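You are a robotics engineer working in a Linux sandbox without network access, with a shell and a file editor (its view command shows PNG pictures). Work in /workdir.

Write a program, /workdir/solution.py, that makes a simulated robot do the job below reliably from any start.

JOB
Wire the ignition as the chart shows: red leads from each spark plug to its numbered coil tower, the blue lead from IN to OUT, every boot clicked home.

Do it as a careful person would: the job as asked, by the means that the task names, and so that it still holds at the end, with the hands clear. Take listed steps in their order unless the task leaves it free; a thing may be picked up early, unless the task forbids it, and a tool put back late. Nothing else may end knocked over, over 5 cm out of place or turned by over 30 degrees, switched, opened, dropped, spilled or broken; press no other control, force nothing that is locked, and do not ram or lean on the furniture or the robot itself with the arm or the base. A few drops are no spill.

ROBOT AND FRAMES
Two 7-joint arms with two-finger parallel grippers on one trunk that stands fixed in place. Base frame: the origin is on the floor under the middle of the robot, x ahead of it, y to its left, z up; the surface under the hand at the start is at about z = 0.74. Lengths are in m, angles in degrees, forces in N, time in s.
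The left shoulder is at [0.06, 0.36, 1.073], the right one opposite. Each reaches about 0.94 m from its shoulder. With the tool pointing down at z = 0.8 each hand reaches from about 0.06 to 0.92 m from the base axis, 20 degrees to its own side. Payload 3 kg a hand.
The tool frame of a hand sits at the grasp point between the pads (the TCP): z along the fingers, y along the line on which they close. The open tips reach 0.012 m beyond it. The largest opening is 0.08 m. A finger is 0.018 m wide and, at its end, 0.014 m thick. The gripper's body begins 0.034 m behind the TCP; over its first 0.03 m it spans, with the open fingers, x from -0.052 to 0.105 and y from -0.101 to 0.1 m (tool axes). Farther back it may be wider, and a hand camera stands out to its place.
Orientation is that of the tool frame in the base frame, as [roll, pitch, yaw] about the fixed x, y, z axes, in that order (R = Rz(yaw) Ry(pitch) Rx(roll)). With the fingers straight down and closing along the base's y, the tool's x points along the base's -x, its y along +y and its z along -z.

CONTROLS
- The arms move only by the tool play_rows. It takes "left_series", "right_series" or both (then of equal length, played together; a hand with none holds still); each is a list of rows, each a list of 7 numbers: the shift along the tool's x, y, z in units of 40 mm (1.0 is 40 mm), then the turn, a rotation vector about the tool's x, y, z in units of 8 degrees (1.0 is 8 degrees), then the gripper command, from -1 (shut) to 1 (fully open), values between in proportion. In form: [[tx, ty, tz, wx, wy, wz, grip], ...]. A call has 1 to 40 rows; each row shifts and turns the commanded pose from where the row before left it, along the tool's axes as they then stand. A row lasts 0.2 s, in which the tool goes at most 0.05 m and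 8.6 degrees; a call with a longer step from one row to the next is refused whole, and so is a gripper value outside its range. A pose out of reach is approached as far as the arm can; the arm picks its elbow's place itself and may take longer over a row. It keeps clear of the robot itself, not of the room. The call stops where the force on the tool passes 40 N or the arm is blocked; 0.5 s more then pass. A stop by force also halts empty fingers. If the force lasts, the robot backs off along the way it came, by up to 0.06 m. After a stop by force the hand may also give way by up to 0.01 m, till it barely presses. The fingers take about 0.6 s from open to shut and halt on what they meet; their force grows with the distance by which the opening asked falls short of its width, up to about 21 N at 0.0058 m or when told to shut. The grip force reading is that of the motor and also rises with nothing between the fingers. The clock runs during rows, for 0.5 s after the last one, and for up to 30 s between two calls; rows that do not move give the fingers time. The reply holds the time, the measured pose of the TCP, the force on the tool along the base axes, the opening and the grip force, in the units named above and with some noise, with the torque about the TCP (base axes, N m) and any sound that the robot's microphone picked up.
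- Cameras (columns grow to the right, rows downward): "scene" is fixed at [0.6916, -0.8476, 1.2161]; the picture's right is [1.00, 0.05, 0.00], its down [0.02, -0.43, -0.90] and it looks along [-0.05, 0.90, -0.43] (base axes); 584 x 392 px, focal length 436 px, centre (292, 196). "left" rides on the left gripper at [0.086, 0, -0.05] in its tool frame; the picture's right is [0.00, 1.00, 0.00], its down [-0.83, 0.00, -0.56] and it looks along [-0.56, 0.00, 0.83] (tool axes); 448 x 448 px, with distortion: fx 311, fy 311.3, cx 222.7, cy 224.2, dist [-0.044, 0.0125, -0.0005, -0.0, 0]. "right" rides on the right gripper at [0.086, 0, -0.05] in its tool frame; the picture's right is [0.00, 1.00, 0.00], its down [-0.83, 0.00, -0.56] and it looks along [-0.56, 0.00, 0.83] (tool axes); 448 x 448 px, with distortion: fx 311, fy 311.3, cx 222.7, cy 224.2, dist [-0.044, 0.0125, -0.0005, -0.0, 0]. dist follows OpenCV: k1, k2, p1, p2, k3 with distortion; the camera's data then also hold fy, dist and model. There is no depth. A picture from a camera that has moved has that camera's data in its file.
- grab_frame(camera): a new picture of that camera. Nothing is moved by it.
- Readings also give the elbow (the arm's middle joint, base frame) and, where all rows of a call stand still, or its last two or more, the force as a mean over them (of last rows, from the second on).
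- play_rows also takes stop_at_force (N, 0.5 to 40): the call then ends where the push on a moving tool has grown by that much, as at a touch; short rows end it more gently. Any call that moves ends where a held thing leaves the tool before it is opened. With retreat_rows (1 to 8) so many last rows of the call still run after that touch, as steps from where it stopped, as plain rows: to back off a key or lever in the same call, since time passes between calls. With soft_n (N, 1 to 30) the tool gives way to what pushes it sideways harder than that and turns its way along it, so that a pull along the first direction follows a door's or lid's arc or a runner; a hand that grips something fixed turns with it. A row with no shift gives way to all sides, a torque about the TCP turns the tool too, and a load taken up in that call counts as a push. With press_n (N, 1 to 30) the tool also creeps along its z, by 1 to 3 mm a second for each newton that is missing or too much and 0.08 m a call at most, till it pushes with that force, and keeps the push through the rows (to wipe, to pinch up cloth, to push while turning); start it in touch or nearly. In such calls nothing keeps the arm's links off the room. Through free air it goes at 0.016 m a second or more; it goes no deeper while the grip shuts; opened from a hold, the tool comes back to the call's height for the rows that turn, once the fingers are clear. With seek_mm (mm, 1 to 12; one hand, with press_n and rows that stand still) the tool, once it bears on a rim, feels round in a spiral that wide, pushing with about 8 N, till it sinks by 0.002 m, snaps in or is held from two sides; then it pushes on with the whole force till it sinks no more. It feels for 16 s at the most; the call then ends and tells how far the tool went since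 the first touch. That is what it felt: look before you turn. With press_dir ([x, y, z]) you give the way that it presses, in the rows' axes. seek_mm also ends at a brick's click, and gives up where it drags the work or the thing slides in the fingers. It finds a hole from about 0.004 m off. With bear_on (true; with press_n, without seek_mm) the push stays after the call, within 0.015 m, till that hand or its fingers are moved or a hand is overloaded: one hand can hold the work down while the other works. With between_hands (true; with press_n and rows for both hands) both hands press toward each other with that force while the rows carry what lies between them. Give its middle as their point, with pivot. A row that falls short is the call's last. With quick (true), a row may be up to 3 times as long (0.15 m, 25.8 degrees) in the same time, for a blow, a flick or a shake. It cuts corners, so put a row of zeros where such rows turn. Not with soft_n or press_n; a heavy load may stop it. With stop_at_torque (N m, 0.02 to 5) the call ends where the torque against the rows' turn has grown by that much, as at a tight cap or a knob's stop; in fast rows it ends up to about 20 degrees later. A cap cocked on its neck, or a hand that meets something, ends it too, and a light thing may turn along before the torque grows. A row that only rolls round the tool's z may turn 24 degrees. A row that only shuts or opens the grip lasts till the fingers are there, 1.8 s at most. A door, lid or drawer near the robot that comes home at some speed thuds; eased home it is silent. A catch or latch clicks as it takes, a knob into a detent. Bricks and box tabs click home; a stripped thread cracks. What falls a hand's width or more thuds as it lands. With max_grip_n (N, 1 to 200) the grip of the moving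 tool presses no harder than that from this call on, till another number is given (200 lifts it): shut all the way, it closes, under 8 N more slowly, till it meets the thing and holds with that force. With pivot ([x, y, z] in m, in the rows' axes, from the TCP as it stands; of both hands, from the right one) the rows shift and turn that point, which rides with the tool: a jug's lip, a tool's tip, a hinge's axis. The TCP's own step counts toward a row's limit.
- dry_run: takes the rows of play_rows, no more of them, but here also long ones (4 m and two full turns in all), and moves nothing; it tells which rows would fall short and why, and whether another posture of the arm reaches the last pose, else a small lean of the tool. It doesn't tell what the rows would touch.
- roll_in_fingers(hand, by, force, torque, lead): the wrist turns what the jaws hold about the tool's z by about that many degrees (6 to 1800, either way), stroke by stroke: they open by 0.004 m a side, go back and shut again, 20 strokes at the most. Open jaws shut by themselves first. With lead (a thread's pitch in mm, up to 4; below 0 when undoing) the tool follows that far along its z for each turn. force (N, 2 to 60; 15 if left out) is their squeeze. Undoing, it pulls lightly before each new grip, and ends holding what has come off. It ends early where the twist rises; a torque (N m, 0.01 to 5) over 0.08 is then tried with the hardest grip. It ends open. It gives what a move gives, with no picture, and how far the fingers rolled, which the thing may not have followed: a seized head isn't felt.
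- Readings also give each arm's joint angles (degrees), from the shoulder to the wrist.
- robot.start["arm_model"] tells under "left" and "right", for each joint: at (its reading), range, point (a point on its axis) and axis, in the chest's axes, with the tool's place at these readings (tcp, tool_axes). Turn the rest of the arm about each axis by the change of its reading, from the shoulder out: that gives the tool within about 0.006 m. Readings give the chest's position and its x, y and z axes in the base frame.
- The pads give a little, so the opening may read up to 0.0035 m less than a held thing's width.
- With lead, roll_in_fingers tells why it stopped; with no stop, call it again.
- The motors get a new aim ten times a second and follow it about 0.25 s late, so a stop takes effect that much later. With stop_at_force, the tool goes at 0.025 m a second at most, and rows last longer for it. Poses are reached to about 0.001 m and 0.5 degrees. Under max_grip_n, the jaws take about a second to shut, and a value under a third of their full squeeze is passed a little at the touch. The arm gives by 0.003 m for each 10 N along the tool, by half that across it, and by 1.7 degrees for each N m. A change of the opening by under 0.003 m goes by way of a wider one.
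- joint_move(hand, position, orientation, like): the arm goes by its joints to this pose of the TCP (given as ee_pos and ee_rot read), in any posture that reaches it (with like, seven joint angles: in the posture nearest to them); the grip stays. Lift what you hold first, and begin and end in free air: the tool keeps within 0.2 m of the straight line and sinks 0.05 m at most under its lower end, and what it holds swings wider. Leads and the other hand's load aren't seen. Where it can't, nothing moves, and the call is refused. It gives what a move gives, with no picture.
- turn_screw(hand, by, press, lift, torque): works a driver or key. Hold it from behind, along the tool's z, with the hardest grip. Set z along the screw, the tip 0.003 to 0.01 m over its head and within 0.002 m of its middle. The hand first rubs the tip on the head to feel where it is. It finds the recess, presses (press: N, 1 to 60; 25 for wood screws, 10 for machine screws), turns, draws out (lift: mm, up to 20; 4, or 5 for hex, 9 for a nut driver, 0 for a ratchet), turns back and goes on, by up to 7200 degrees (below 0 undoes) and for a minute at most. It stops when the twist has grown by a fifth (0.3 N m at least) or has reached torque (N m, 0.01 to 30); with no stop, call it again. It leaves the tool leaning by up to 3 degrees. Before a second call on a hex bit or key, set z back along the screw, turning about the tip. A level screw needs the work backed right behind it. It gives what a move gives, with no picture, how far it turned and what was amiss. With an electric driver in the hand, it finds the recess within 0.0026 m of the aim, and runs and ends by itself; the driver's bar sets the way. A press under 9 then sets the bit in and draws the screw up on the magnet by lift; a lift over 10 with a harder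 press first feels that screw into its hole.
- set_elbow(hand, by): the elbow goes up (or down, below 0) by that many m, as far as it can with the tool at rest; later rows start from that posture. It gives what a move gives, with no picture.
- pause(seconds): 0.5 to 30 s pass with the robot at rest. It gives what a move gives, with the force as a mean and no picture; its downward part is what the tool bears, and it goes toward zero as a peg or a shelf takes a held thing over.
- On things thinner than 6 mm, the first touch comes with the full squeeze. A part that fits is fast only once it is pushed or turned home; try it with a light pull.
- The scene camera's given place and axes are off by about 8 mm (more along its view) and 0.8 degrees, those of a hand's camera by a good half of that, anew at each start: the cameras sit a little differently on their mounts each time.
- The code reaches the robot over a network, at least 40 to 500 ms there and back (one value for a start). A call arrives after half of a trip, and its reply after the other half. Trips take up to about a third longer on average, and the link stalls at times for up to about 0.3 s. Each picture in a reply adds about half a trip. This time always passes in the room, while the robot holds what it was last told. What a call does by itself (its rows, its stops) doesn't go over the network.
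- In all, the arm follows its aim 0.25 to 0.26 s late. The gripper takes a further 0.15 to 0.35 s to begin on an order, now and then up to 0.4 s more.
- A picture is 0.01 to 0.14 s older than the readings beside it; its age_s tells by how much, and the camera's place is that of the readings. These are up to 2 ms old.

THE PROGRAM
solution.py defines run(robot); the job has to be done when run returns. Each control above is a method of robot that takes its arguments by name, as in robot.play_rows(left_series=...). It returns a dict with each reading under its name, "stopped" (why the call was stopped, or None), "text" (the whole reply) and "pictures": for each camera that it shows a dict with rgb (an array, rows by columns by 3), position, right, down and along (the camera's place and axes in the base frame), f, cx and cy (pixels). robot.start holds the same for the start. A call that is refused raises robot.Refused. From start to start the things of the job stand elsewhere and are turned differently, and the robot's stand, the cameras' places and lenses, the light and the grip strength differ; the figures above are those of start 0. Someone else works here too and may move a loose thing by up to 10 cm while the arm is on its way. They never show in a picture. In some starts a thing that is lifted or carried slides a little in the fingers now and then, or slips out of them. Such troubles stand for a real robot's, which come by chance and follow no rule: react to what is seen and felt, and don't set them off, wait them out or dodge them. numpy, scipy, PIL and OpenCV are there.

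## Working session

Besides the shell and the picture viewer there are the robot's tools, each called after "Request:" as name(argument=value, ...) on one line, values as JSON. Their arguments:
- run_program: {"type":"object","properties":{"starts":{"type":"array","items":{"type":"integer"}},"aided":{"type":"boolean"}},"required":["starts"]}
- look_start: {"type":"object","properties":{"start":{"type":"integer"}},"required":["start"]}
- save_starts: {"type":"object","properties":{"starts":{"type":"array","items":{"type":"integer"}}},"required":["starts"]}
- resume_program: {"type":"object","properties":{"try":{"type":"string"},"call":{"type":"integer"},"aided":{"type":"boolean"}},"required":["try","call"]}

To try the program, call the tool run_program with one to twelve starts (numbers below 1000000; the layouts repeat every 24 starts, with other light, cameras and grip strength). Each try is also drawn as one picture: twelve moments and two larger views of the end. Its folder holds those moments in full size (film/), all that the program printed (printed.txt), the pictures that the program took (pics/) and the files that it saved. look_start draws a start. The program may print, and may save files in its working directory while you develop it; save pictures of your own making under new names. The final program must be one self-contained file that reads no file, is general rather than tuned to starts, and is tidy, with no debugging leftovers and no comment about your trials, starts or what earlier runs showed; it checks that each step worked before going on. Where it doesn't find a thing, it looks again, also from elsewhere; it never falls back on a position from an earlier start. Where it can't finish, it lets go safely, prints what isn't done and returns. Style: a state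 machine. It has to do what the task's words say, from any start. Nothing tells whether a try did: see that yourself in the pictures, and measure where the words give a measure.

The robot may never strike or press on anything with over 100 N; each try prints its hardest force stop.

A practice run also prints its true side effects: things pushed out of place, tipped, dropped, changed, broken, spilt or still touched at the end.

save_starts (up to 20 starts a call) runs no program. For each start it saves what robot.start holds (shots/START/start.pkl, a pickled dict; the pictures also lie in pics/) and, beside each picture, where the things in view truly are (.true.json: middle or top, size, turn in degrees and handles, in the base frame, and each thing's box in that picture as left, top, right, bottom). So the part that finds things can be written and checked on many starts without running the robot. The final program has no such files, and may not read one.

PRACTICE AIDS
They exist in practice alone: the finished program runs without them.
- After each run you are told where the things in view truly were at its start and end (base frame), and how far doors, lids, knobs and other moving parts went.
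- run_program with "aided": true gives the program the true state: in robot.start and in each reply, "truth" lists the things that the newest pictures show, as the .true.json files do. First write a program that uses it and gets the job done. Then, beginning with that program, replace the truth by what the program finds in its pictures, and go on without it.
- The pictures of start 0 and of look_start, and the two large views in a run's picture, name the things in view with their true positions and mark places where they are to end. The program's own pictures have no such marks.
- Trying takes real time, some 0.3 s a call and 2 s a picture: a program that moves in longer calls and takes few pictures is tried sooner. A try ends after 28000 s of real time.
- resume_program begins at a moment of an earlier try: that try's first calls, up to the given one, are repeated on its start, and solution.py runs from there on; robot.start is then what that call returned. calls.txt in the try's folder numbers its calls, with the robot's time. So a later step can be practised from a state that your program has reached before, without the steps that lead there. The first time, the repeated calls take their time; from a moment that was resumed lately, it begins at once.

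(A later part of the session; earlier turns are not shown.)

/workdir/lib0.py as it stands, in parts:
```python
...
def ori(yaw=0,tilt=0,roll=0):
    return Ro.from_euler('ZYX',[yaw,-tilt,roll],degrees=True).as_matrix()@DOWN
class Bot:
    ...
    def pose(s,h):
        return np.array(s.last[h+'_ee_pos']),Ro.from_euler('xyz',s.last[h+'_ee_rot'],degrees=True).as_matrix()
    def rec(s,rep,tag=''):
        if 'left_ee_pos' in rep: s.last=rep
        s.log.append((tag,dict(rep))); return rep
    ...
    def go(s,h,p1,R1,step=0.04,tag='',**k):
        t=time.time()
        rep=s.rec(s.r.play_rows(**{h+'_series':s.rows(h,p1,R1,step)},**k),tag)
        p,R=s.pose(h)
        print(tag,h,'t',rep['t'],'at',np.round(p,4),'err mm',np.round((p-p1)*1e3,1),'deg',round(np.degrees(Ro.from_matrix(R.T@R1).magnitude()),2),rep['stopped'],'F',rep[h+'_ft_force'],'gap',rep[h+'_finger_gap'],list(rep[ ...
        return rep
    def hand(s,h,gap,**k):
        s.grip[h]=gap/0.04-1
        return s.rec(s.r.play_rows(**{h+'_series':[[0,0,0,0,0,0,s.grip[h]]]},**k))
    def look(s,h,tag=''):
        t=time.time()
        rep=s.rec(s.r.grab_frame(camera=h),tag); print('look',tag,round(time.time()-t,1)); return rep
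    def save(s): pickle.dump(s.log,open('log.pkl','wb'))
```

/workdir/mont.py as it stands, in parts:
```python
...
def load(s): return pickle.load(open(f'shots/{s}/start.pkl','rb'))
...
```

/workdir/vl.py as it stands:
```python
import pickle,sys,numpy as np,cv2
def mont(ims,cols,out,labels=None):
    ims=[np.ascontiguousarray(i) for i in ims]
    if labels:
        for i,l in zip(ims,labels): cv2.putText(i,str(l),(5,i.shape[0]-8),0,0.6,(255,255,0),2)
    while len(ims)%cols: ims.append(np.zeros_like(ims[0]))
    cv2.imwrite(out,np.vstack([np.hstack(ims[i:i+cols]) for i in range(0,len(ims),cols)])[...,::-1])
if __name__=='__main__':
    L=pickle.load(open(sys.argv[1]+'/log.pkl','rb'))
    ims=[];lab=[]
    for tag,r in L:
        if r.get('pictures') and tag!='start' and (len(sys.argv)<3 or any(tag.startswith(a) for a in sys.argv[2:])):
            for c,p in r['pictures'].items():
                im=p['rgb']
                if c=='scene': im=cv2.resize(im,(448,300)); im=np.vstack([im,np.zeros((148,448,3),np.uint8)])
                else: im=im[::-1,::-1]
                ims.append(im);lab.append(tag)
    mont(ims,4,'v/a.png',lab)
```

Request:
run_program(starts=[1])

```text
start 1: the program ran to its end; ended at 57 s after 54 calls; force stops 1, the hardest at 40 N; side effects: none; picture: runs/004_start1/film.png
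truly, at the start (base frame, m): red lead middle [0.722, 0.138, 0.744]; black lead boot middle [0.665, 0.249, 0.749], turned 10.0 degrees; black lead boot middle [0.736, 0.262, 0.749], turned 11.0 degrees; red lead middle [0.733, -0.191, 0.744]; black lead boot middle [0.685, -0.076, 0.749], turned 6.0 degrees; black lead boot middle [0.756, -0.069, 0.749], turned 6.0 degrees; red lead middle [0.609, -0.185, 0.744]; black lead boot middle [0.578, -0.306, 0.749], turned -178.0 degrees; black lead boot middle [0.65, -0.303, 0.749], turned -178.0 degrees; red lead middle [0.769, 0.286, 0.744]; black lead boot middle [0.712, 0.183, 0.749], turned 160.0 degrees; black lead boot middle [0.78, 0.159, 0.749], turned 160.0 degrees; blue lead middle [0.759, -0.423, 0.744]; blue lead boot middle [0.703, -0.34, 0.749], turned 13.0 degrees; blue lead boot middle [0.773, -0.323, 0.749], turned 13.0 degrees
truly, at the end (base frame, m): red lead middle [0.674, 0.183, 0.76]; black lead boot middle [0.788, 0.206, 0.795], turned -90.0 degrees; black lead boot middle [0.765, 0.242, 0.749], turned -40.0 degrees; red lead middle [0.733, -0.191, 0.744]; black lead boot middle [0.685, -0.076, 0.749], turned 6.0 degrees; black lead boot middle [0.756, -0.069, 0.749], turned 6.0 degrees; red lead middle [0.609, -0.185, 0.744]; black lead boot middle [0.578, -0.306, 0.749], turned -178.0 degrees; black lead boot middle [0.65, -0.303, 0.749], turned -178.0 degrees; red lead middle [0.764, 0.289, 0.744]; black lead boot middle [0.672, 0.197, 0.749], turned 141.0 degrees; black lead boot middle [0.78, 0.159, 0.749], turned 160.0 degrees; blue lead middle [0.759, -0.423, 0.744]; blue lead boot middle [0.703, -0.34, 0.749], turned 13.0 degrees; blue lead boot middle [0.773, -0.323, 0.749], turned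 13.0 degrees; wiring chart middle [1.075, -0.018, 0.873], turned -86.0 degrees
n about the tool's z of: [260.0, -140.0]"] [-0.02, 0.0, -0.02]
 left t 45.8 at [0.776  0.2062 0.8005] err mm [ 0.  -0.2  0.5] deg 0.41 None F [-0.5, -0.6, 0.2] gap 0.0175 [] real 1.6
["left joints allow a turn about the tool's z of: [260.0, -140.0]"] [0.03, -0.03, 0.01]
 left t 46.7 at [0.7779 0.2063 0.8009] err mm [-1.1 -0.1  0.9] deg 0.22 None F [-3.1, -0.2, 2.1] gap 0.0175 [] real 1.4
["left joints allow a turn about the tool's z of: [260.0, -130.0]"] [0.02, -0.03, -0.05]
 left t 47.6 at [0.7825 0.2058 0.8006] err mm [ 0.5 -0.6  0.6] deg 0.42 None F [-1.4, 0.2, 4.1] gap 0.0175 [] real 1.0
["left joints allow a turn about the tool's z of: [260.0, -130.0]"] [0.02, -0.13, 0.04]
 left t 48.4 at [0.7852 0.2064 0.7997] err mm [ 0.2  0.  -0.3] deg 0.22 None F [-3.0, -2.4, 2.8] gap 0.0175 [] real 1.0
["left joints allow a turn about the tool's z of: [260.0, -130.0]"] [-0.01, -0.05, -0.04]
 left t 49.3 at [0.7878 0.2064 0.8   ] err mm [-0.2  0.   0. ] deg 0.22 None F [-3.1, -1.3, 0.6] gap 0.0175 [] real 1.2
["left joints allow a turn about the tool's z of: [260.0, -130.0]"] [0.0, 0.0, -0.03]
 left t 50.2 at [0.7891 0.2064 0.8001] err mm [-1.9  0.   0.1] deg 0.32 None F [-9.9, -1.1, 3.7] gap 0.0175 [] real 1.4
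["left joints allow a turn about the tool's z of: [260.0, -130.0]"] [0.01, 0.01, 0.01]
 left t 51.0 at [0.7906 0.2062 0.7991] err mm [-3.4 -0.2 -0.9] deg 0.72 None F [-19.9, 0.2, 5.7] gap 0.0175 [] real 1.4
["left joints allow a turn about the tool's z of: [260.0, -130.0]"] [-0.05, 0.07, -0.02]
 left t 52.0 at [0.7965 0.206  0.7988] err mm [-0.5 -0.4 -1.2] deg 0.25 None F [-20.3, -0.2, 6.0] gap 0.0176 [] real 1.5
["left joints allow a turn about the tool's z of: [250.0, -130.0]", 'heard: snap'] [0.05, 0.04, -0.09]
 left t 53.0 at [0.7979 0.206  0.7988] err mm [-2.1 -0.4 -1.2] deg 0.47 stopped in row 1 (left hand): the force on the tool passed its limit at 40 N (the readings are from after the stop); the commanded pose is now the measured one F [-0.9, -1.1, 2.2] gap 0.0174 [] real 1.3
["left joints allow a turn about the tool's z of: [250.0, -130.0]", 'stops so far: 1, the hardest at 40 N', 'stopped in row 1 (left hand): the force on the tool passed its limit at 40 N (the readings are from after the stop); the commanded pose is now the measured one'] [-0.01, 0.04, -0.04]
look in 0.8
look side2 0.6
 left t 56.4 at [0.7769 0.2057 0.8556] err mm [-0.9 -0.5 -2.4] deg 0.25 None F [0.4, -0.2, -0.5] gap 0.0302 [] real 0.7
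look after 0.5
look side3 0.5
look sc3 0.5
```

```bash
cd /workdir; grep -v '^look\|joints allow' runs/004_start1/printed.txt | cut -c1-230 | head -22; python3 vl.py runs/004_start1
```

```text
 right t 3.4 at [ 0.5005 -0.2007  1.0514] err mm [ 0.5 -0.7  1.4] deg 0.3 None F [0.1, 0.5, -0.3] gap 0.0799 [] real 1.5
 left t 6.5 at [0.498  0.1212 0.9713] err mm [-2.   1.2  1.3] deg 0.14 None F [0.4, 0.9, -1.1] gap 0.03 [] real 0.6
 left t 11.0 at [0.5012 0.118  0.9694] err mm [ 1.2 -2.  -0.6] deg 0.37 None F [0.4, 0.1, -0.2] gap 0.03 [] real 1.2
 right t 15.9 at [ 0.4474 -0.3004  1.0507] err mm [-2.6 -0.4  0.7] deg 0.65 None F [-0.6, 0.4, 1.2] gap 0.0799 [] real 1.4
 left t 19.5 at [0.6663 0.2497 0.7972] err mm [ 1.3  0.7 -1.8] deg 0.58 None F [-0.7, 0.1, 0.9] gap 0.0403 [] real 1.0
 left t 20.7 at [0.6645 0.2481 0.7612] err mm [-0.5 -0.9  0.2] deg 0.49 None F [0.7, -0.5, 0.6] gap 0.0403 [] real 0.4
 left t 23.1 at [0.6646 0.2484 0.7545] err mm [-0.4 -0.6  9.5] deg 0.45 stopped in row 1 (left hand): the force on the tool changed by as much as was asked; the commanded pose now lies on the row's line, as far along as the tool g
['t: 23.1', 'left_ee_pos: [0.6646, 0.2484, 0.7545]', 'left_ee_rot: [-179.8, 18.4, -80.0]']
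 left t 24.2 at [0.6649 0.2493 0.7554] err mm [ 0.3  0.9 -0.1] deg 0.1 None F [-0.8, -0.6, 0.0] gap 0.0403 [] real 0.5
0.0174 20.9 [0.3, 0.2, 0.1]
 left t 27.0 at [0.6653 0.2489 0.85  ] err mm [ 0.3 -0.1  1. ] deg 0.12 None F [-0.2, -0.1, -1.5] gap 0.0174 [] real 1.7
 left t 32.2 at [0.7193 0.2057 0.8517] err mm [-0.7 -0.7  1.7] deg 0.36 None F [-0.7, 0.3, -0.3] gap 0.0175 [] real 5.7
 right t 36.5 at [ 0.6607 -0.0841  0.8796] err mm [ 0.7 -4.1 -0.4] deg 0.28 None F [-0.4, 0.3, -0.5] gap 0.0799 [] real 3.5
 left t 37.6 at [0.7611 0.2054 0.7985] err mm [ 1.1 -1.  -1.5] deg 0.22 None F [0.2, -0.4, 0.2] gap 0.0175 [] real 1.5
 left t 39.6 at [0.7602 0.207  0.8   ] err mm [0.2 0.6 0. ] deg 0.22 None F [0.6, 0.0, 0.0] gap 0.0175 [] real 1.0
 left t 42.2 at [0.7635 0.2058 0.7999] err mm [-0.5 -0.6 -0.1] deg 0.22 None F [-0.9, -0.3, 0.2] gap 0.0175 [] real 1.0
 left t 43.1 at [0.7672 0.2064 0.8017] err mm [0.2 0.  1.7] deg 0.46 None F [-0.4, -0.2, 0.3] gap 0.0175 [] real 1.1
 left t 43.9 at [0.7692 0.2074 0.7994] err mm [-0.8  1.  -0.6] deg 0.38 None F [0.6, -1.0, -0.5] gap 0.0175 [] real 1.1
 left t 44.8 at [0.7739 0.2059 0.8012] err mm [ 0.9 -0.5  1.2] deg 0.47 None F [0.1, 0.9, -0.1] gap 0.0175 [] real 1.1
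 left t 45.8 at [0.776  0.2062 0.8005] err mm [ 0.  -0.2  0.5] deg 0.41 None F [-0.5, -0.6, 0.2] gap 0.0175 [] real 1.6
 left t 46.7 at [0.7779 0.2063 0.8009] err mm [-1.1 -0.1  0.9] deg 0.22 None F [-3.1, -0.2, 2.1] gap 0.0175 [] real 1.4
 left t 47.6 at [0.7825 0.2058 0.8006] err mm [ 0.5 -0.6  0.6] deg 0.42 None F [-1.4, 0.2, 4.1] gap 0.0175 [] real 1.0
```

View /workdir/v/a.png

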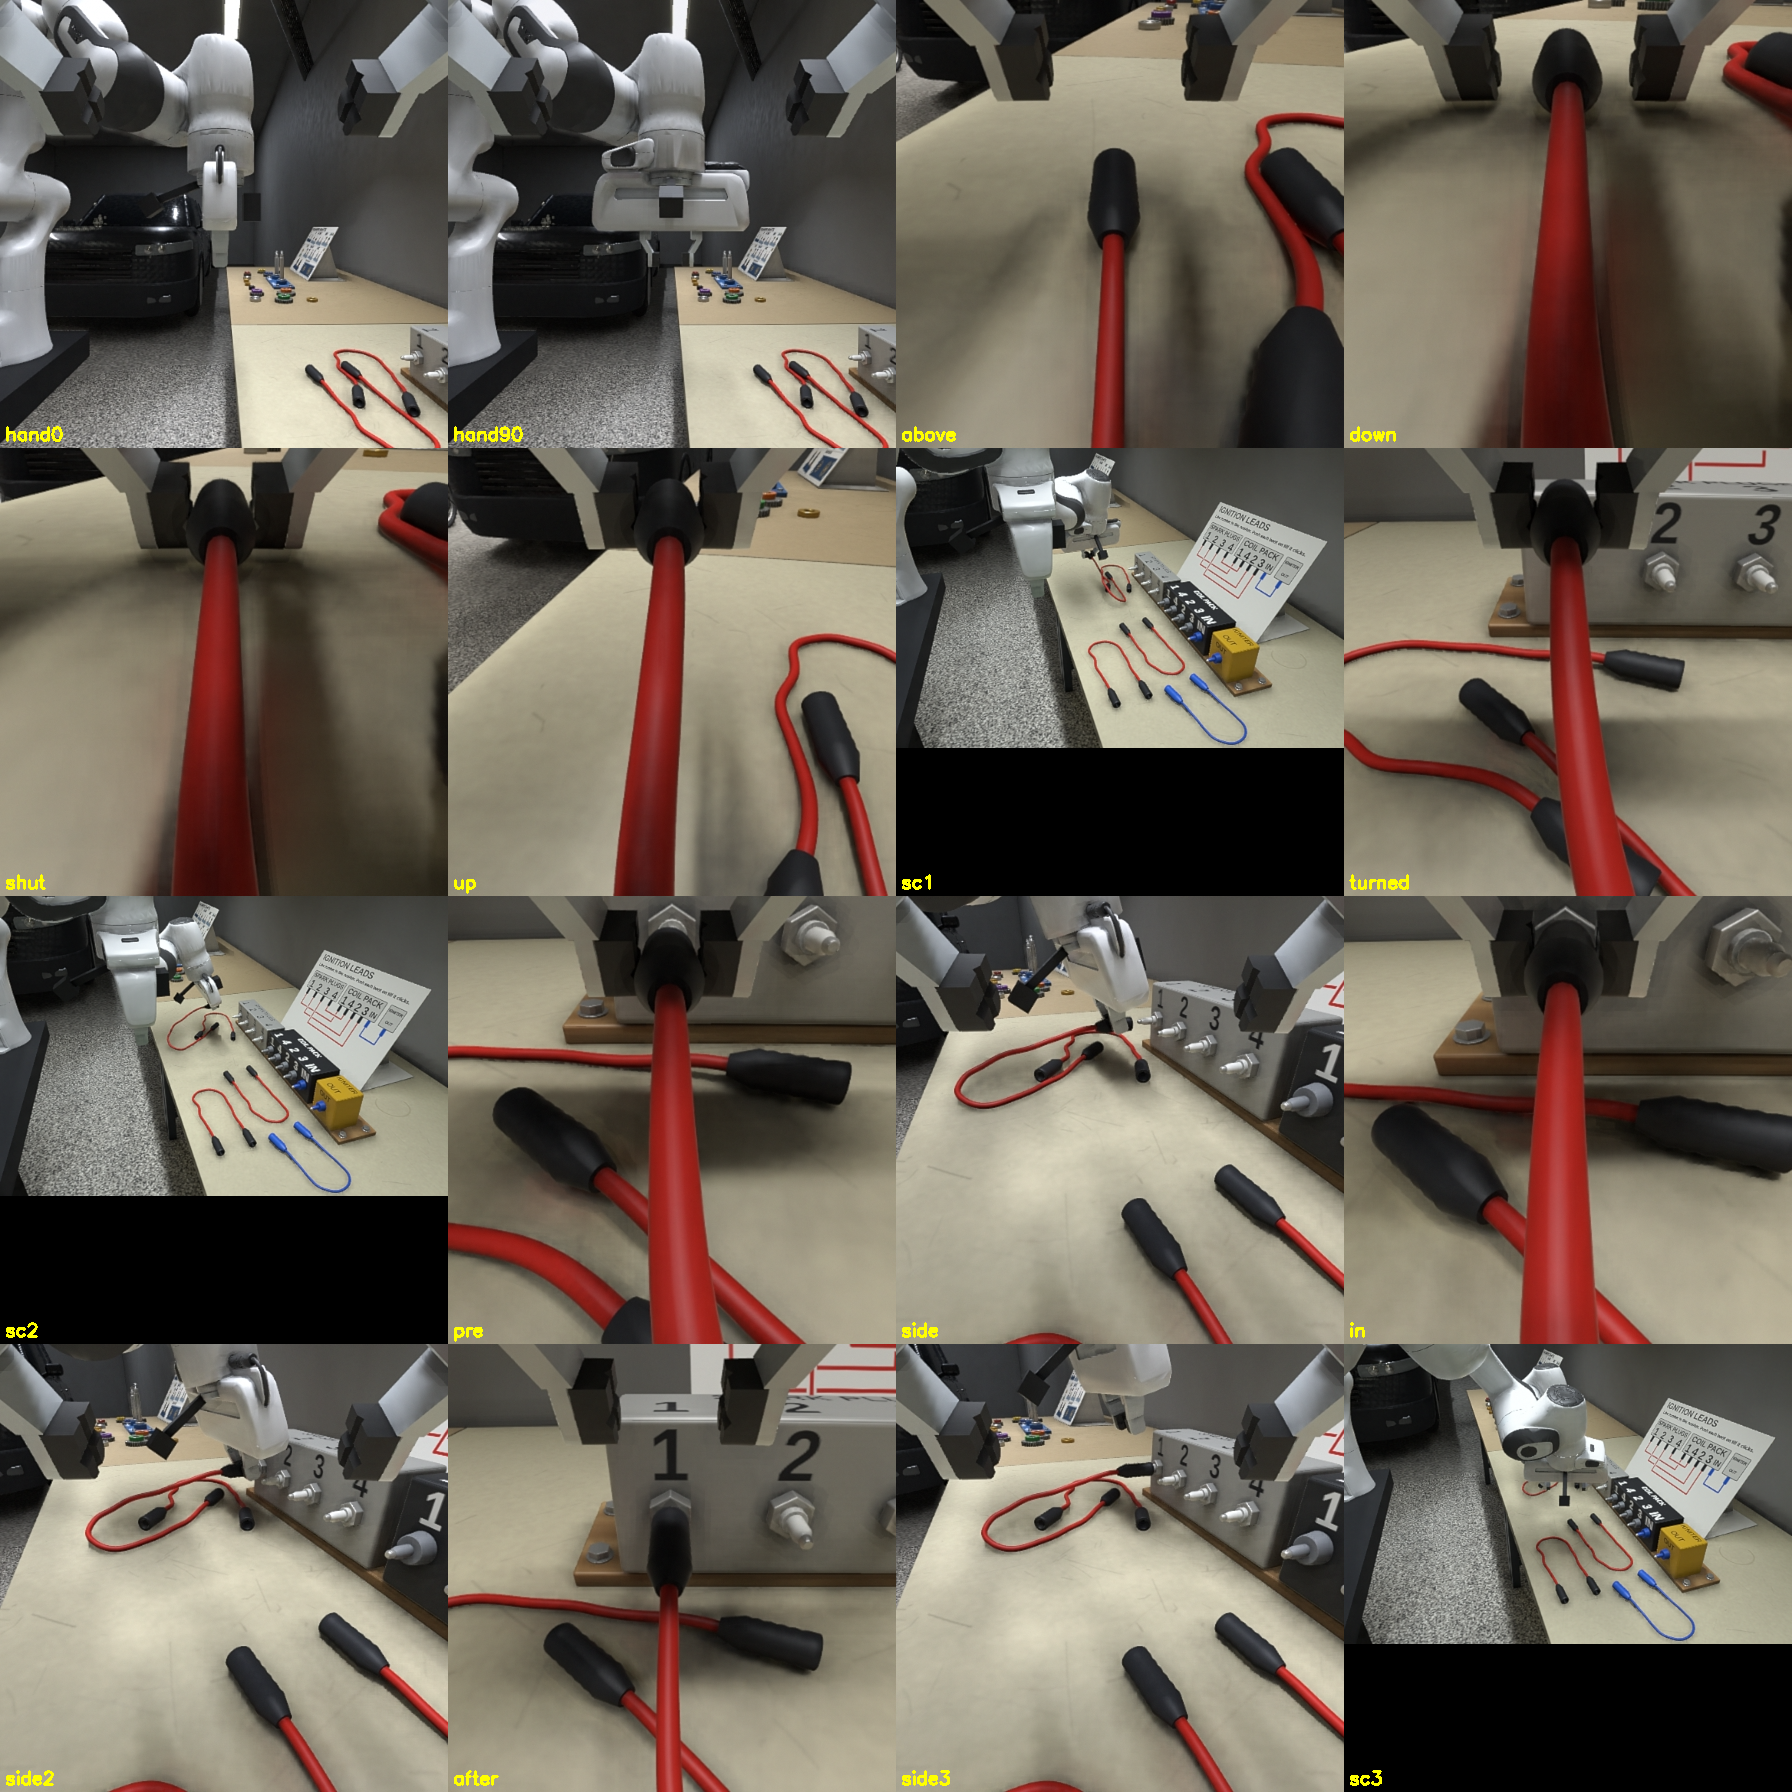

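```bash
cd /workdir
cat lib0.py > solution.py; cat >> solution.py <<'E'
def run(robot):
    b=Bot(robot)
    b.rec(robot.start,'start')
    T0=[tuple(t['centre']) for t in robot.start['truth']]
    def pause(t=0.5): return b.rec(robot.pause(seconds=t))
    def see(tag,cam='scene'):
        r=b.look(cam,tag)
        for t in r['truth']:
            if tuple(t['centre']) not in T0 and 'boot' in t['name']: print('   ',tag,t['centre'],t['yaw']+90,t['tilt'])
    h='right'
    c=np.array([0.578,-0.306,0.7555]); R=ori(-88,18)
    b.hand(h,0.04)
    b.go(h,c+[0,0,0.03],R); b.go(h,c,R); b.hand(h,0)
    b.go(h,c+[-0.08,0,0.01],R,0.02); see('a')
    b.go(h,c+[-0.16,0,0.01],R,0.02); see('b')
    b.go(h,c+[-0.0,0,0.10],R,0.02); see('c')
    b.go(h,c+[-0.0,0,0.20],R,0.02); see('d')
    b.go(h,c+[-0.0,0,0.30],R,0.02); see('e')
    b.go(h,c+[-0.0,0,0.40],R,0.02); pause(2); see('f')
    b.go(h,c+[-0.0,0,0.40],ori(-88,60),0.02); pause(2); see('g')
    b.go(h,c+[0.03,0,0.20],R,0.02); see('h')
    b.go(h,c+[0.03,-0.15,0.03],R,0.02); see('i')
    b.go(h,c+[0.03,-0.25,0.0],R,0.02); see('j')
    b.hand(h,0.04); b.go(h,c+[0.03,-0.25,0.1],R,0.02); pause(2); see('k')
    b.go(h,[0.45,-0.3,1.05],ori(0)); see('l','right')
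    b.save()
E
```

```text
(no output)
```

Request:
run_program(starts=[1], aided=true)

```text
start 1: the program ran to its end; ended at 45 s after 32 calls; force stops 0; side effects: none; picture: runs/005_start1/film.png
truly, at the start (base frame, m): red lead middle [0.722, 0.138, 0.744]; black lead boot middle [0.665, 0.249, 0.749], turned 10.0 degrees; black lead boot middle [0.736, 0.262, 0.749], turned 11.0 degrees; red lead middle [0.733, -0.191, 0.744]; black lead boot middle [0.685, -0.076, 0.749], turned 6.0 degrees; black lead boot middle [0.756, -0.069, 0.749], turned 6.0 degrees; red lead middle [0.609, -0.185, 0.744]; black lead boot middle [0.578, -0.306, 0.749], turned -178.0 degrees; black lead boot middle [0.65, -0.303, 0.749], turned -178.0 degrees; red lead middle [0.769, 0.286, 0.744]; black lead boot middle [0.712, 0.183, 0.749], turned 160.0 degrees; black lead boot middle [0.78, 0.159, 0.749], turned 160.0 degrees; blue lead middle [0.759, -0.423, 0.744]; blue lead boot middle [0.703, -0.34, 0.749], turned 13.0 degrees; blue lead boot middle [0.773, -0.323, 0.749], turned 13.0 degrees
truly, at the end (base frame, m): red lead middle [0.722, 0.138, 0.744]; black lead boot middle [0.665, 0.249, 0.749], turned 10.0 degrees; black lead boot middle [0.736, 0.262, 0.749], turned 11.0 degrees; red lead middle [0.736, -0.191, 0.744]; black lead boot middle [0.685, -0.076, 0.749], turned 7.0 degrees; black lead boot middle [0.756, -0.069, 0.749], turned 7.0 degrees; red lead middle [0.56, -0.377, 0.744]; black lead boot middle [0.61, -0.552, 0.749], turned -155.0 degrees; black lead boot middle [0.675, -0.24, 0.749], turned -55.0 degrees; red lead middle [0.769, 0.286, 0.744]; black lead boot middle [0.712, 0.183, 0.749], turned 160.0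 degrees; black lead boot middle [0.78, 0.159, 0.749], turned 160.0 degrees; blue lead middle [0.759, -0.423, 0.744]; blue lead boot middle [0.703, -0.34, 0.749], turned 13.0 degrees; blue lead boot middle [0.773, -0.323, 0.749], turned 13.0 degrees
758] -88.0 90
    a [0.649, -0.303, 0.749] -71.0 90
 right t 10.1 at [ 0.4193 -0.3027  0.7671] err mm [1.3 3.3 1.6] deg 0.27 None F [-0.9, -0.1, -0.4] gap 0.0174 [] real 2.7
look b 0.9
    b [0.419, -0.301, 0.759] -88.0 90
    b [0.606, -0.282, 0.749] -55.0 90
 right t 13.0 at [ 0.5789 -0.308   0.8559] err mm [ 0.9 -2.   0.4] deg 0.19 None F [-0.8, 0.3, -0.3] gap 0.0174 [] real 4.7
look c 0.8
    c [0.579, -0.305, 0.848] -88.0 90
    c [0.632, -0.304, 0.749] -89.0 90
 right t 14.9 at [ 0.5766 -0.3063  0.9565] err mm [-1.4 -0.3  1. ] deg 0.53 None F [-0.5, 0.5, 0.5] gap 0.0174 [] real 3.2
look d 0.8
    d [0.577, -0.304, 0.948] -88.0 90
    d [0.634, -0.308, 0.757] -53.0 69
 right t 16.8 at [ 0.5799 -0.3054  1.0531] err mm [ 1.9  0.6 -2.4] deg 0.16 None F [0.0, -0.2, -0.4] gap 0.0174 [] real 3.1
look e 0.8
    e [0.58, -0.303, 1.045] -88.0 90
    e [0.572, -0.233, 0.765] -10.0 32
 right t 18.9 at [ 0.5764 -0.3074  1.1579] err mm [-1.6 -1.4  2.4] deg 0.4 None F [-0.1, -0.5, -0.5] gap 0.0174 [] real 3.8
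look f 0.8
    f [0.685, -0.077, 0.749] 96.0 90
    f [0.576, -0.305, 1.15] -88.0 90
    f [0.661, -0.206, 0.848] 26.0 28
 right t 23.9 at [ 0.579  -0.3059  1.1539] err mm [ 1.   0.1 -1.6] deg 0.3 None F [0.1, -0.5, -0.3] gap 0.0174 [] real 3.2
look g 0.8
    g [0.685, -0.077, 0.749] 96.0 90
    g [0.579, -0.309, 1.146] -88.0 132
    g [0.631, -0.243, 0.769] 60.0 22
 right t 29.9 at [ 0.606  -0.3059  0.9555] err mm [-2.   0.1  0. ] deg 0.26 None F [-0.4, 0.8, 0.2] gap 0.0174 [] real 4.2
look h 0.7
    h [0.685, -0.077, 0.749] 96.0 90
    h [0.606, -0.304, 0.947] -88.0 90
    h [0.638, -0.233, 0.763] -49.0 47
 right t 33.2 at [ 0.6069 -0.4563  0.786 ] err mm [-1.1 -0.3  0.5] deg 0.26 None F [0.1, -0.3, 0.7] gap 0.0174 [] real 4.4
look i 0.9
    i [0.685, -0.077, 0.749] 97.0 90
    i [0.607, -0.454, 0.778] -88.0 90
    i [0.672, -0.231, 0.749] 10.0 90
 right t 35.3 at [ 0.609  -0.5563  0.7563] err mm [ 1.  -0.3  0.8] deg 0.39 None F [0.6, 0.1, -0.6] gap 0.0174 [] real 4.1
look j 0.8
    j [0.609, -0.554, 0.749] -88.0 90
    j [0.675, -0.24, 0.749] 34.0 90
 right t 38.5 at [ 0.606  -0.5574  0.854 ] err mm [-2.  -1.4 -1.5] deg 0.19 None F [0.3, -0.4, 0.3] gap 0.0399 [] real 0.9
look k 0.7
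    k [0.61, -0.552, 0.749] -65.0 90
    k [0.675, -0.24, 0.749] 35.0 90
 right t 44.7 at [ 0.4501 -0.3     1.0491] err mm [ 0.1  0.  -0.9] deg 0.47 None F [0.4, -0.5, 0.3] gap 0.0399 [] real 2.0
look l 0.7
    l [0.61, -0.552, 0.749] -65.0 90
    l [0.675, -0.24, 0.749] 35.0 90
```

```bash
cd /workdir; grep  '^   ' runs/005_start1/printed.txt | cut -c1-230 | head -42; python3 - <<'E'
from vl import *
L=pickle.load(open('runs/005_start1/log.pkl','rb'))
ims=[];lab=[]
for t,r in L:
    if r.get('pictures') and t!='start':
        p=list(r['pictures'].values())[0]['rgb']
        ims.append(p[:392,100:492] if p.shape[0]==392 else cv2.resize(p[::-1,::-1],(392,392)));lab.append(t)
mont(ims,4,'v/a.png',lab)
E
```

```text
    a [0.498, -0.304, 0.758] -88.0 90
    a [0.649, -0.303, 0.749] -71.0 90
    b [0.419, -0.301, 0.759] -88.0 90
    b [0.606, -0.282, 0.749] -55.0 90
    c [0.579, -0.305, 0.848] -88.0 90
    c [0.632, -0.304, 0.749] -89.0 90
    d [0.577, -0.304, 0.948] -88.0 90
    d [0.634, -0.308, 0.757] -53.0 69
    e [0.58, -0.303, 1.045] -88.0 90
    e [0.572, -0.233, 0.765] -10.0 32
    f [0.685, -0.077, 0.749] 96.0 90
    f [0.576, -0.305, 1.15] -88.0 90
    f [0.661, -0.206, 0.848] 26.0 28
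    g [0.685, -0.077, 0.749] 96.0 90
    g [0.579, -0.309, 1.146] -88.0 132
    g [0.631, -0.243, 0.769] 60.0 22
    h [0.685, -0.077, 0.749] 96.0 90
    h [0.606, -0.304, 0.947] -88.0 90
    h [0.638, -0.233, 0.763] -49.0 47
    i [0.685, -0.077, 0.749] 97.0 90
    i [0.607, -0.454, 0.778] -88.0 90
    i [0.672, -0.231, 0.749] 10.0 90
    j [0.609, -0.554, 0.749] -88.0 90
    j [0.675, -0.24, 0.749] 34.0 90
    k [0.61, -0.552, 0.749] -65.0 90
    k [0.675, -0.24, 0.749] 35.0 90
    l [0.61, -0.552, 0.749] -65.0 90
    l [0.675, -0.24, 0.749] 35.0 90
```

View /workdir/v/a.png

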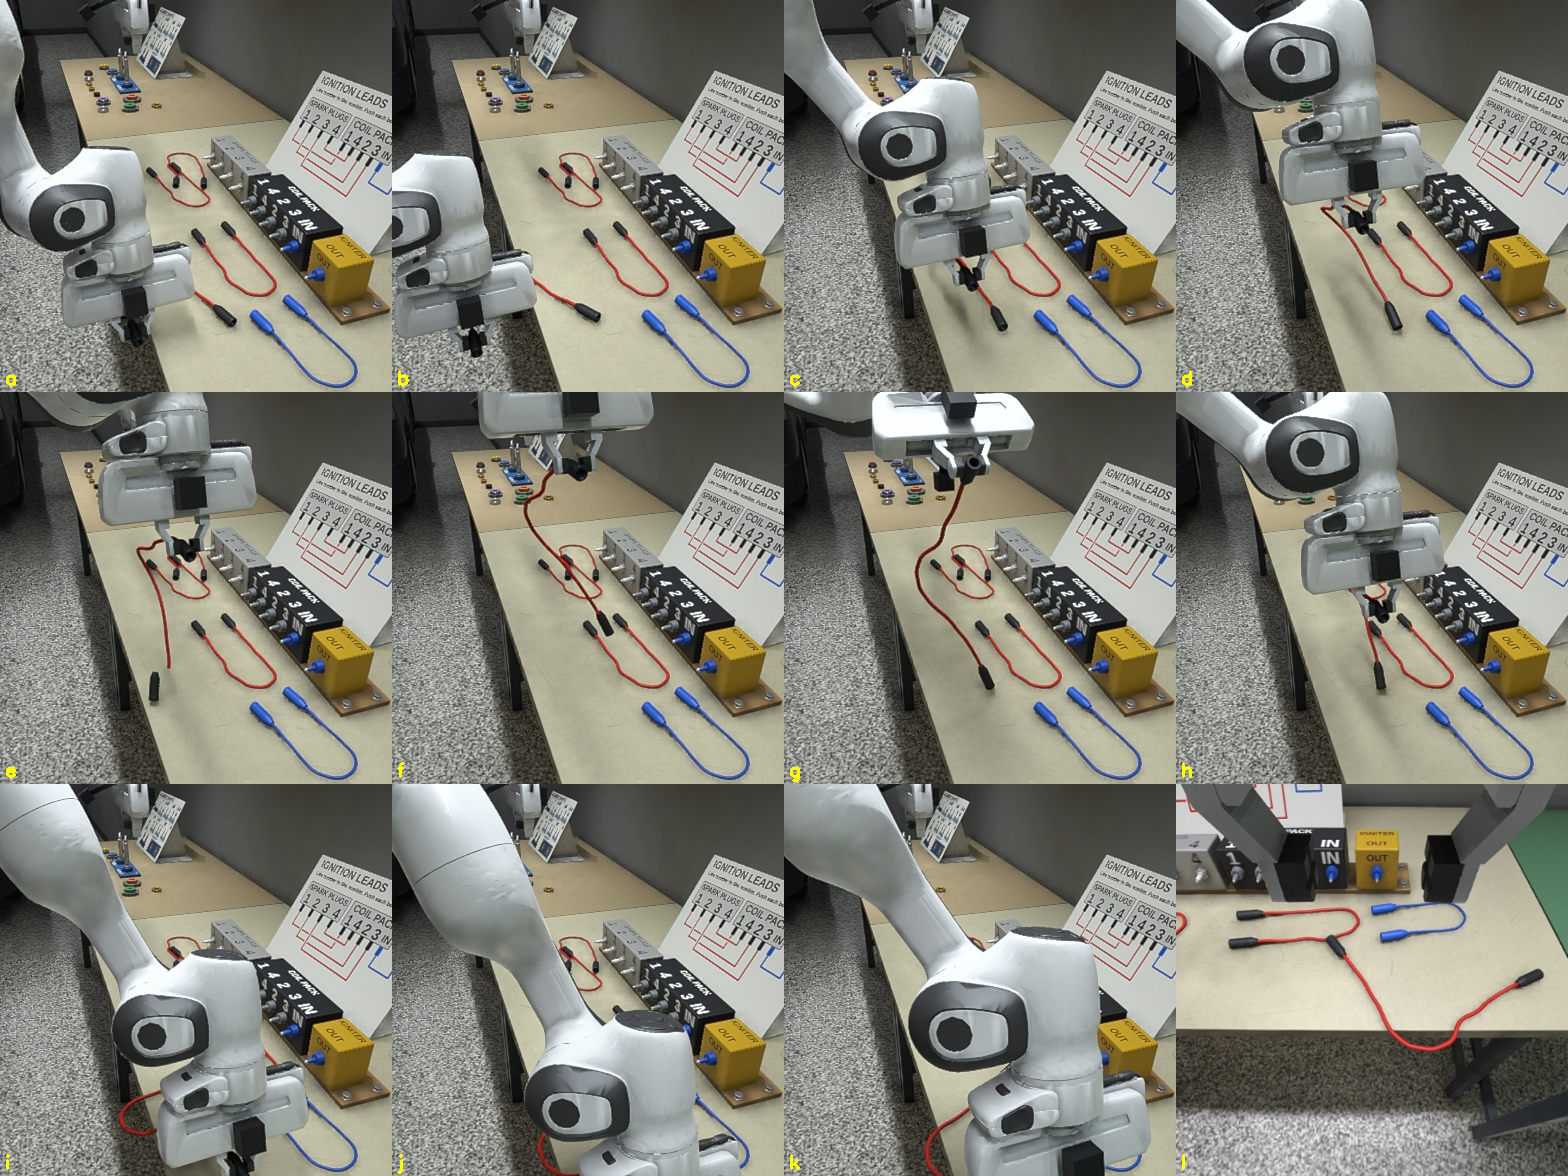

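```bash
cd /workdir
cat lib0.py > solution.py; cat >> solution.py <<'E'
def run(robot):
    b=Bot(robot)
    b.rec(robot.start,'start')
    h='right'
    def pause(t=0.5): return b.rec(robot.pause(seconds=t))
    def rel(r,tag=''):
        p,R=b.pose(h)
        t=min((t for t in r['truth'] if 'boot' in t['name']),key=lambda t:np.linalg.norm(p-t['centre']))
        print('###',tag,'tcp',p,'boot',t['centre'],np.round((t['centre']-p)*1e3,1),t['yaw']+90,t['tilt'],'F',r[h+'_ft_force'],r[h+'_finger_gap'],r[h+'_grasp_force'],(r['stopped'] or '')[30:75],r.get('heard'))
    c=np.array([0.65,-0.303,0.7555]); R=ori(-88,18)
    b.hand(h,0.04)
    b.go(h,c+[0,0,0.03],R); b.go(h,c,R); rel(b.hand(h,0))
    b.go(h,c+[0,0,0.08],R)
    R=ori(0,18); home=np.array([0.788,-0.1358,0.795+0.0068])
    b.go(h,home+[-0.07,0,0.04],R); b.look('scene','s')
    for dy,dz in [(0,0),(2,0),(4,0),(6,0),(0,3),(0,5),(0,-3),(0,-5)]:
        o=np.array([0,dy,dz])/1e3
        b.go(h,home+o+[-0.03,0,0],R); b.go(h,home+o+[-0.025,0,0],R)
        rel(b.go(h,home+o+[-0.005,0,0],R,0.004,stop_at_force=8),(dy,dz))
        p,_=b.pose(h); rel(b.go(h,[home[0]-0.03,p[1],p[2]],R,0.008),'out')
    b.go(h,home+[-0.03,0,0],R); b.go(h,home+[-0.025,0,0],R); b.look(h,'pre')
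    rel(b.go(h,home+[-0.005,0,0],R,0.004,stop_at_force=8),'in')
    d=R.T@[0.001,0,0]/0.04
    for i in range(18):
        r=b.rec(robot.play_rows(right_series=[[*map(float,d),0,0,0,-1]])); rel(r,i)
        if r.get('heard') or r['stopped']: break
    b.look(h,'in')
    for i in range(14):
        r=b.rec(robot.play_rows(right_series=[[*map(float,-d),0,0,0,-1]])); rel(r,-i)
    b.save()
E
```

```text
(no output)
```

Request:
run_program(starts=[1], aided=true)

```text
start 1: the program ran to its end; ended at 79 s after 72 calls; force stops 0; side effects: ig lead3 b is still touched; picture: runs/006_start1/film.png
truly, at the start (base frame, m): red lead middle [0.722, 0.138, 0.744]; black lead boot middle [0.665, 0.249, 0.749], turned 10.0 degrees; black lead boot middle [0.736, 0.262, 0.749], turned 11.0 degrees; red lead middle [0.733, -0.191, 0.744]; black lead boot middle [0.685, -0.076, 0.749], turned 6.0 degrees; black lead boot middle [0.756, -0.069, 0.749], turned 6.0 degrees; red lead middle [0.609, -0.185, 0.744]; black lead boot middle [0.578, -0.306, 0.749], turned -178.0 degrees; black lead boot middle [0.65, -0.303, 0.749], turned -178.0 degrees; red lead middle [0.769, 0.286, 0.744]; black lead boot middle [0.712, 0.183, 0.749], turned 160.0 degrees; black lead boot middle [0.78, 0.159, 0.749], turned 160.0 degrees; blue lead middle [0.759, -0.423, 0.744]; blue lead boot middle [0.703, -0.34, 0.749], turned 13.0 degrees; blue lead boot middle [0.773, -0.323, 0.749], turned 13.0 degrees
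truly, at the end (base frame, m): red lead middle [0.722, 0.138, 0.744]; black lead boot middle [0.665, 0.249, 0.749], turned 10.0 degrees; black lead boot middle [0.736, 0.262, 0.749], turned 11.0 degrees; red lead middle [0.733, -0.191, 0.744]; black lead boot middle [0.685, -0.076, 0.749], turned 6.0 degrees; black lead boot middle [0.756, -0.069, 0.749], turned 6.0 degrees; red lead middle [0.618, -0.147, 0.76]; black lead boot middle [0.58, -0.304, 0.749], turned -178.0 degrees; black lead boot middle [0.779, -0.135, 0.795], turned -90.0 degrees; red lead middle [0.769, 0.286, 0.744]; black lead boot middle [0.712, 0.183, 0.749], turned 160.0 degrees; black lead boot middle [0.78, 0.159, 0.749], turned 160.0 degrees; blue lead middle [0.759, -0.423, 0.744]; blue lead boot middle [0.703, -0.34, 0.749], turned 13.0 degrees; blue lead boot middle [0.773, -0.323, 0.749], turned 13.0 degrees; wiring chart middle [1.075, -0.018, 0.873], turned -86.0 degrees
788, -0.134, 0.792] [-2.1  0.4 -8.1] 1.0 99 F [-3.8, 2.1, -5.1] 0.0173 20.8  None
### 9 tcp [ 0.7905 -0.1344  0.8002] boot [0.788, -0.134, 0.792] [-2.5  0.4 -8.2] 1.0 98 F [-8.3, 1.5, -3.1] 0.0173 20.5  None
### 10 tcp [ 0.7905 -0.1344  0.8002] boot [0.788, -0.134, 0.792] [-2.5  0.4 -8.2] 1.0 98 F [-10.0, 1.6, -0.3] 0.0173 21.0  None
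### 11 tcp [ 0.7906 -0.1343  0.8004] boot [0.788, -0.134, 0.792] [-2.6  0.3 -8.4] 1.0 98 F [-14.3, 1.1, -0.3] 0.0173 20.9  None
### 12 tcp [ 0.7917 -0.1342  0.8013] boot [0.788, -0.134, 0.793] [-3.7  0.2 -8.3] 1.0 95 F [-17.1, 0.9, 1.0] 0.0174 21.1  None
### 13 tcp [ 0.7921 -0.134   0.8013] boot [0.788, -0.134, 0.794] [-4.1  0.  -7.3] 0.0 93 F [-20.8, -0.5, 2.7] 0.0174 21.1  snap
look in 0.7
### 0 tcp [ 0.7921 -0.1339  0.8013] boot [0.788, -0.134, 0.794] [-4.1 -0.1 -7.3] 0.0 93 F [-14.3, -1.4, 2.0] 0.0173 21.4  None
### -1 tcp [ 0.7921 -0.134   0.8013] boot [0.788, -0.134, 0.794] [-4.1  0.  -7.3] 0.0 93 F [-10.4, 0.9, 1.0] 0.0173 21.3  None
### -2 tcp [ 0.792  -0.134   0.8013] boot [0.788, -0.134, 0.794] [-4.   0.  -7.3] 0.0 93 F [-9.7, 2.0, -0.4] 0.0173 20.5  None
### -3 tcp [ 0.792  -0.134   0.8013] boot [0.788, -0.134, 0.794] [-4.   0.  -7.3] 0.0 93 F [-2.7, 2.9, -1.7] 0.0173 20.8  None
### -4 tcp [ 0.792  -0.134   0.8016] boot [0.788, -0.134, 0.794] [-4.   0.  -7.6] 0.0 92 F [-0.8, 4.0, -2.3] 0.0173 21.4  None
### -5 tcp [ 0.7922 -0.1341  0.802 ] boot [0.788, -0.134, 0.795] [-4.2  0.1 -7. ] 0.0 91 F [0.6, 3.4, -2.4] 0.0174 20.9  None
### -6 tcp [ 0.7922 -0.1341  0.802 ] boot [0.788, -0.134, 0.795] [-4.2  0.1 -7. ] 0.0 91 F [1.1, 3.0, -1.4] 0.0174 20.7  None
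### -7 tcp [ 0.7921 -0.1341  0.8023] boot [0.788, -0.134, 0.795] [-4.1  0.1 -7.3] 0.0 90 F [8.5, 3.8, -2.1] 0.0174 21.3  None
### -8 tcp [ 0.7877 -0.1346  0.802 ] boot [0.784, -0.135, 0.795] [-3.7 -0.4 -7. ] 0.0 90 F [0.5, 0.2, 1.0] 0.0173 21.1  pop
### -9 tcp [ 0.7869 -0.1345  0.8019] boot [0.783, -0.134, 0.795] [-3.9  0.5 -6.9] 0.0 90 F [-0.6, 1.6, 1.0] 0.0173 20.9  None
### -10 tcp [ 0.7856 -0.1343  0.802 ] boot [0.782, -0.135, 0.795] [-3.6 -0.7 -7. ] 0.0 90 F [-1.0, 0.5, -0.6] 0.0173 21.0  None
### -11 tcp [ 0.7841 -0.1348  0.8021] boot [0.781, -0.135, 0.795] [-3.1 -0.2 -7.1] 0.0 90 F [-0.3, 0.8, -0.9] 0.0173 21.2  None
### -12 tcp [ 0.784  -0.1348  0.8019] boot [0.78, -0.135, 0.795] [-4.  -0.2 -6.9] 0.0 90 F [0.9, 1.9, 1.0] 0.0173 21.2  None
### -13 tcp [ 0.7833 -0.1349  0.8021] boot [0.78, -0.135, 0.795] [-3.3 -0.1 -7.1] 0.0 90 F [1.3, 2.0, 1.3] 0.0174 21.5  None
```

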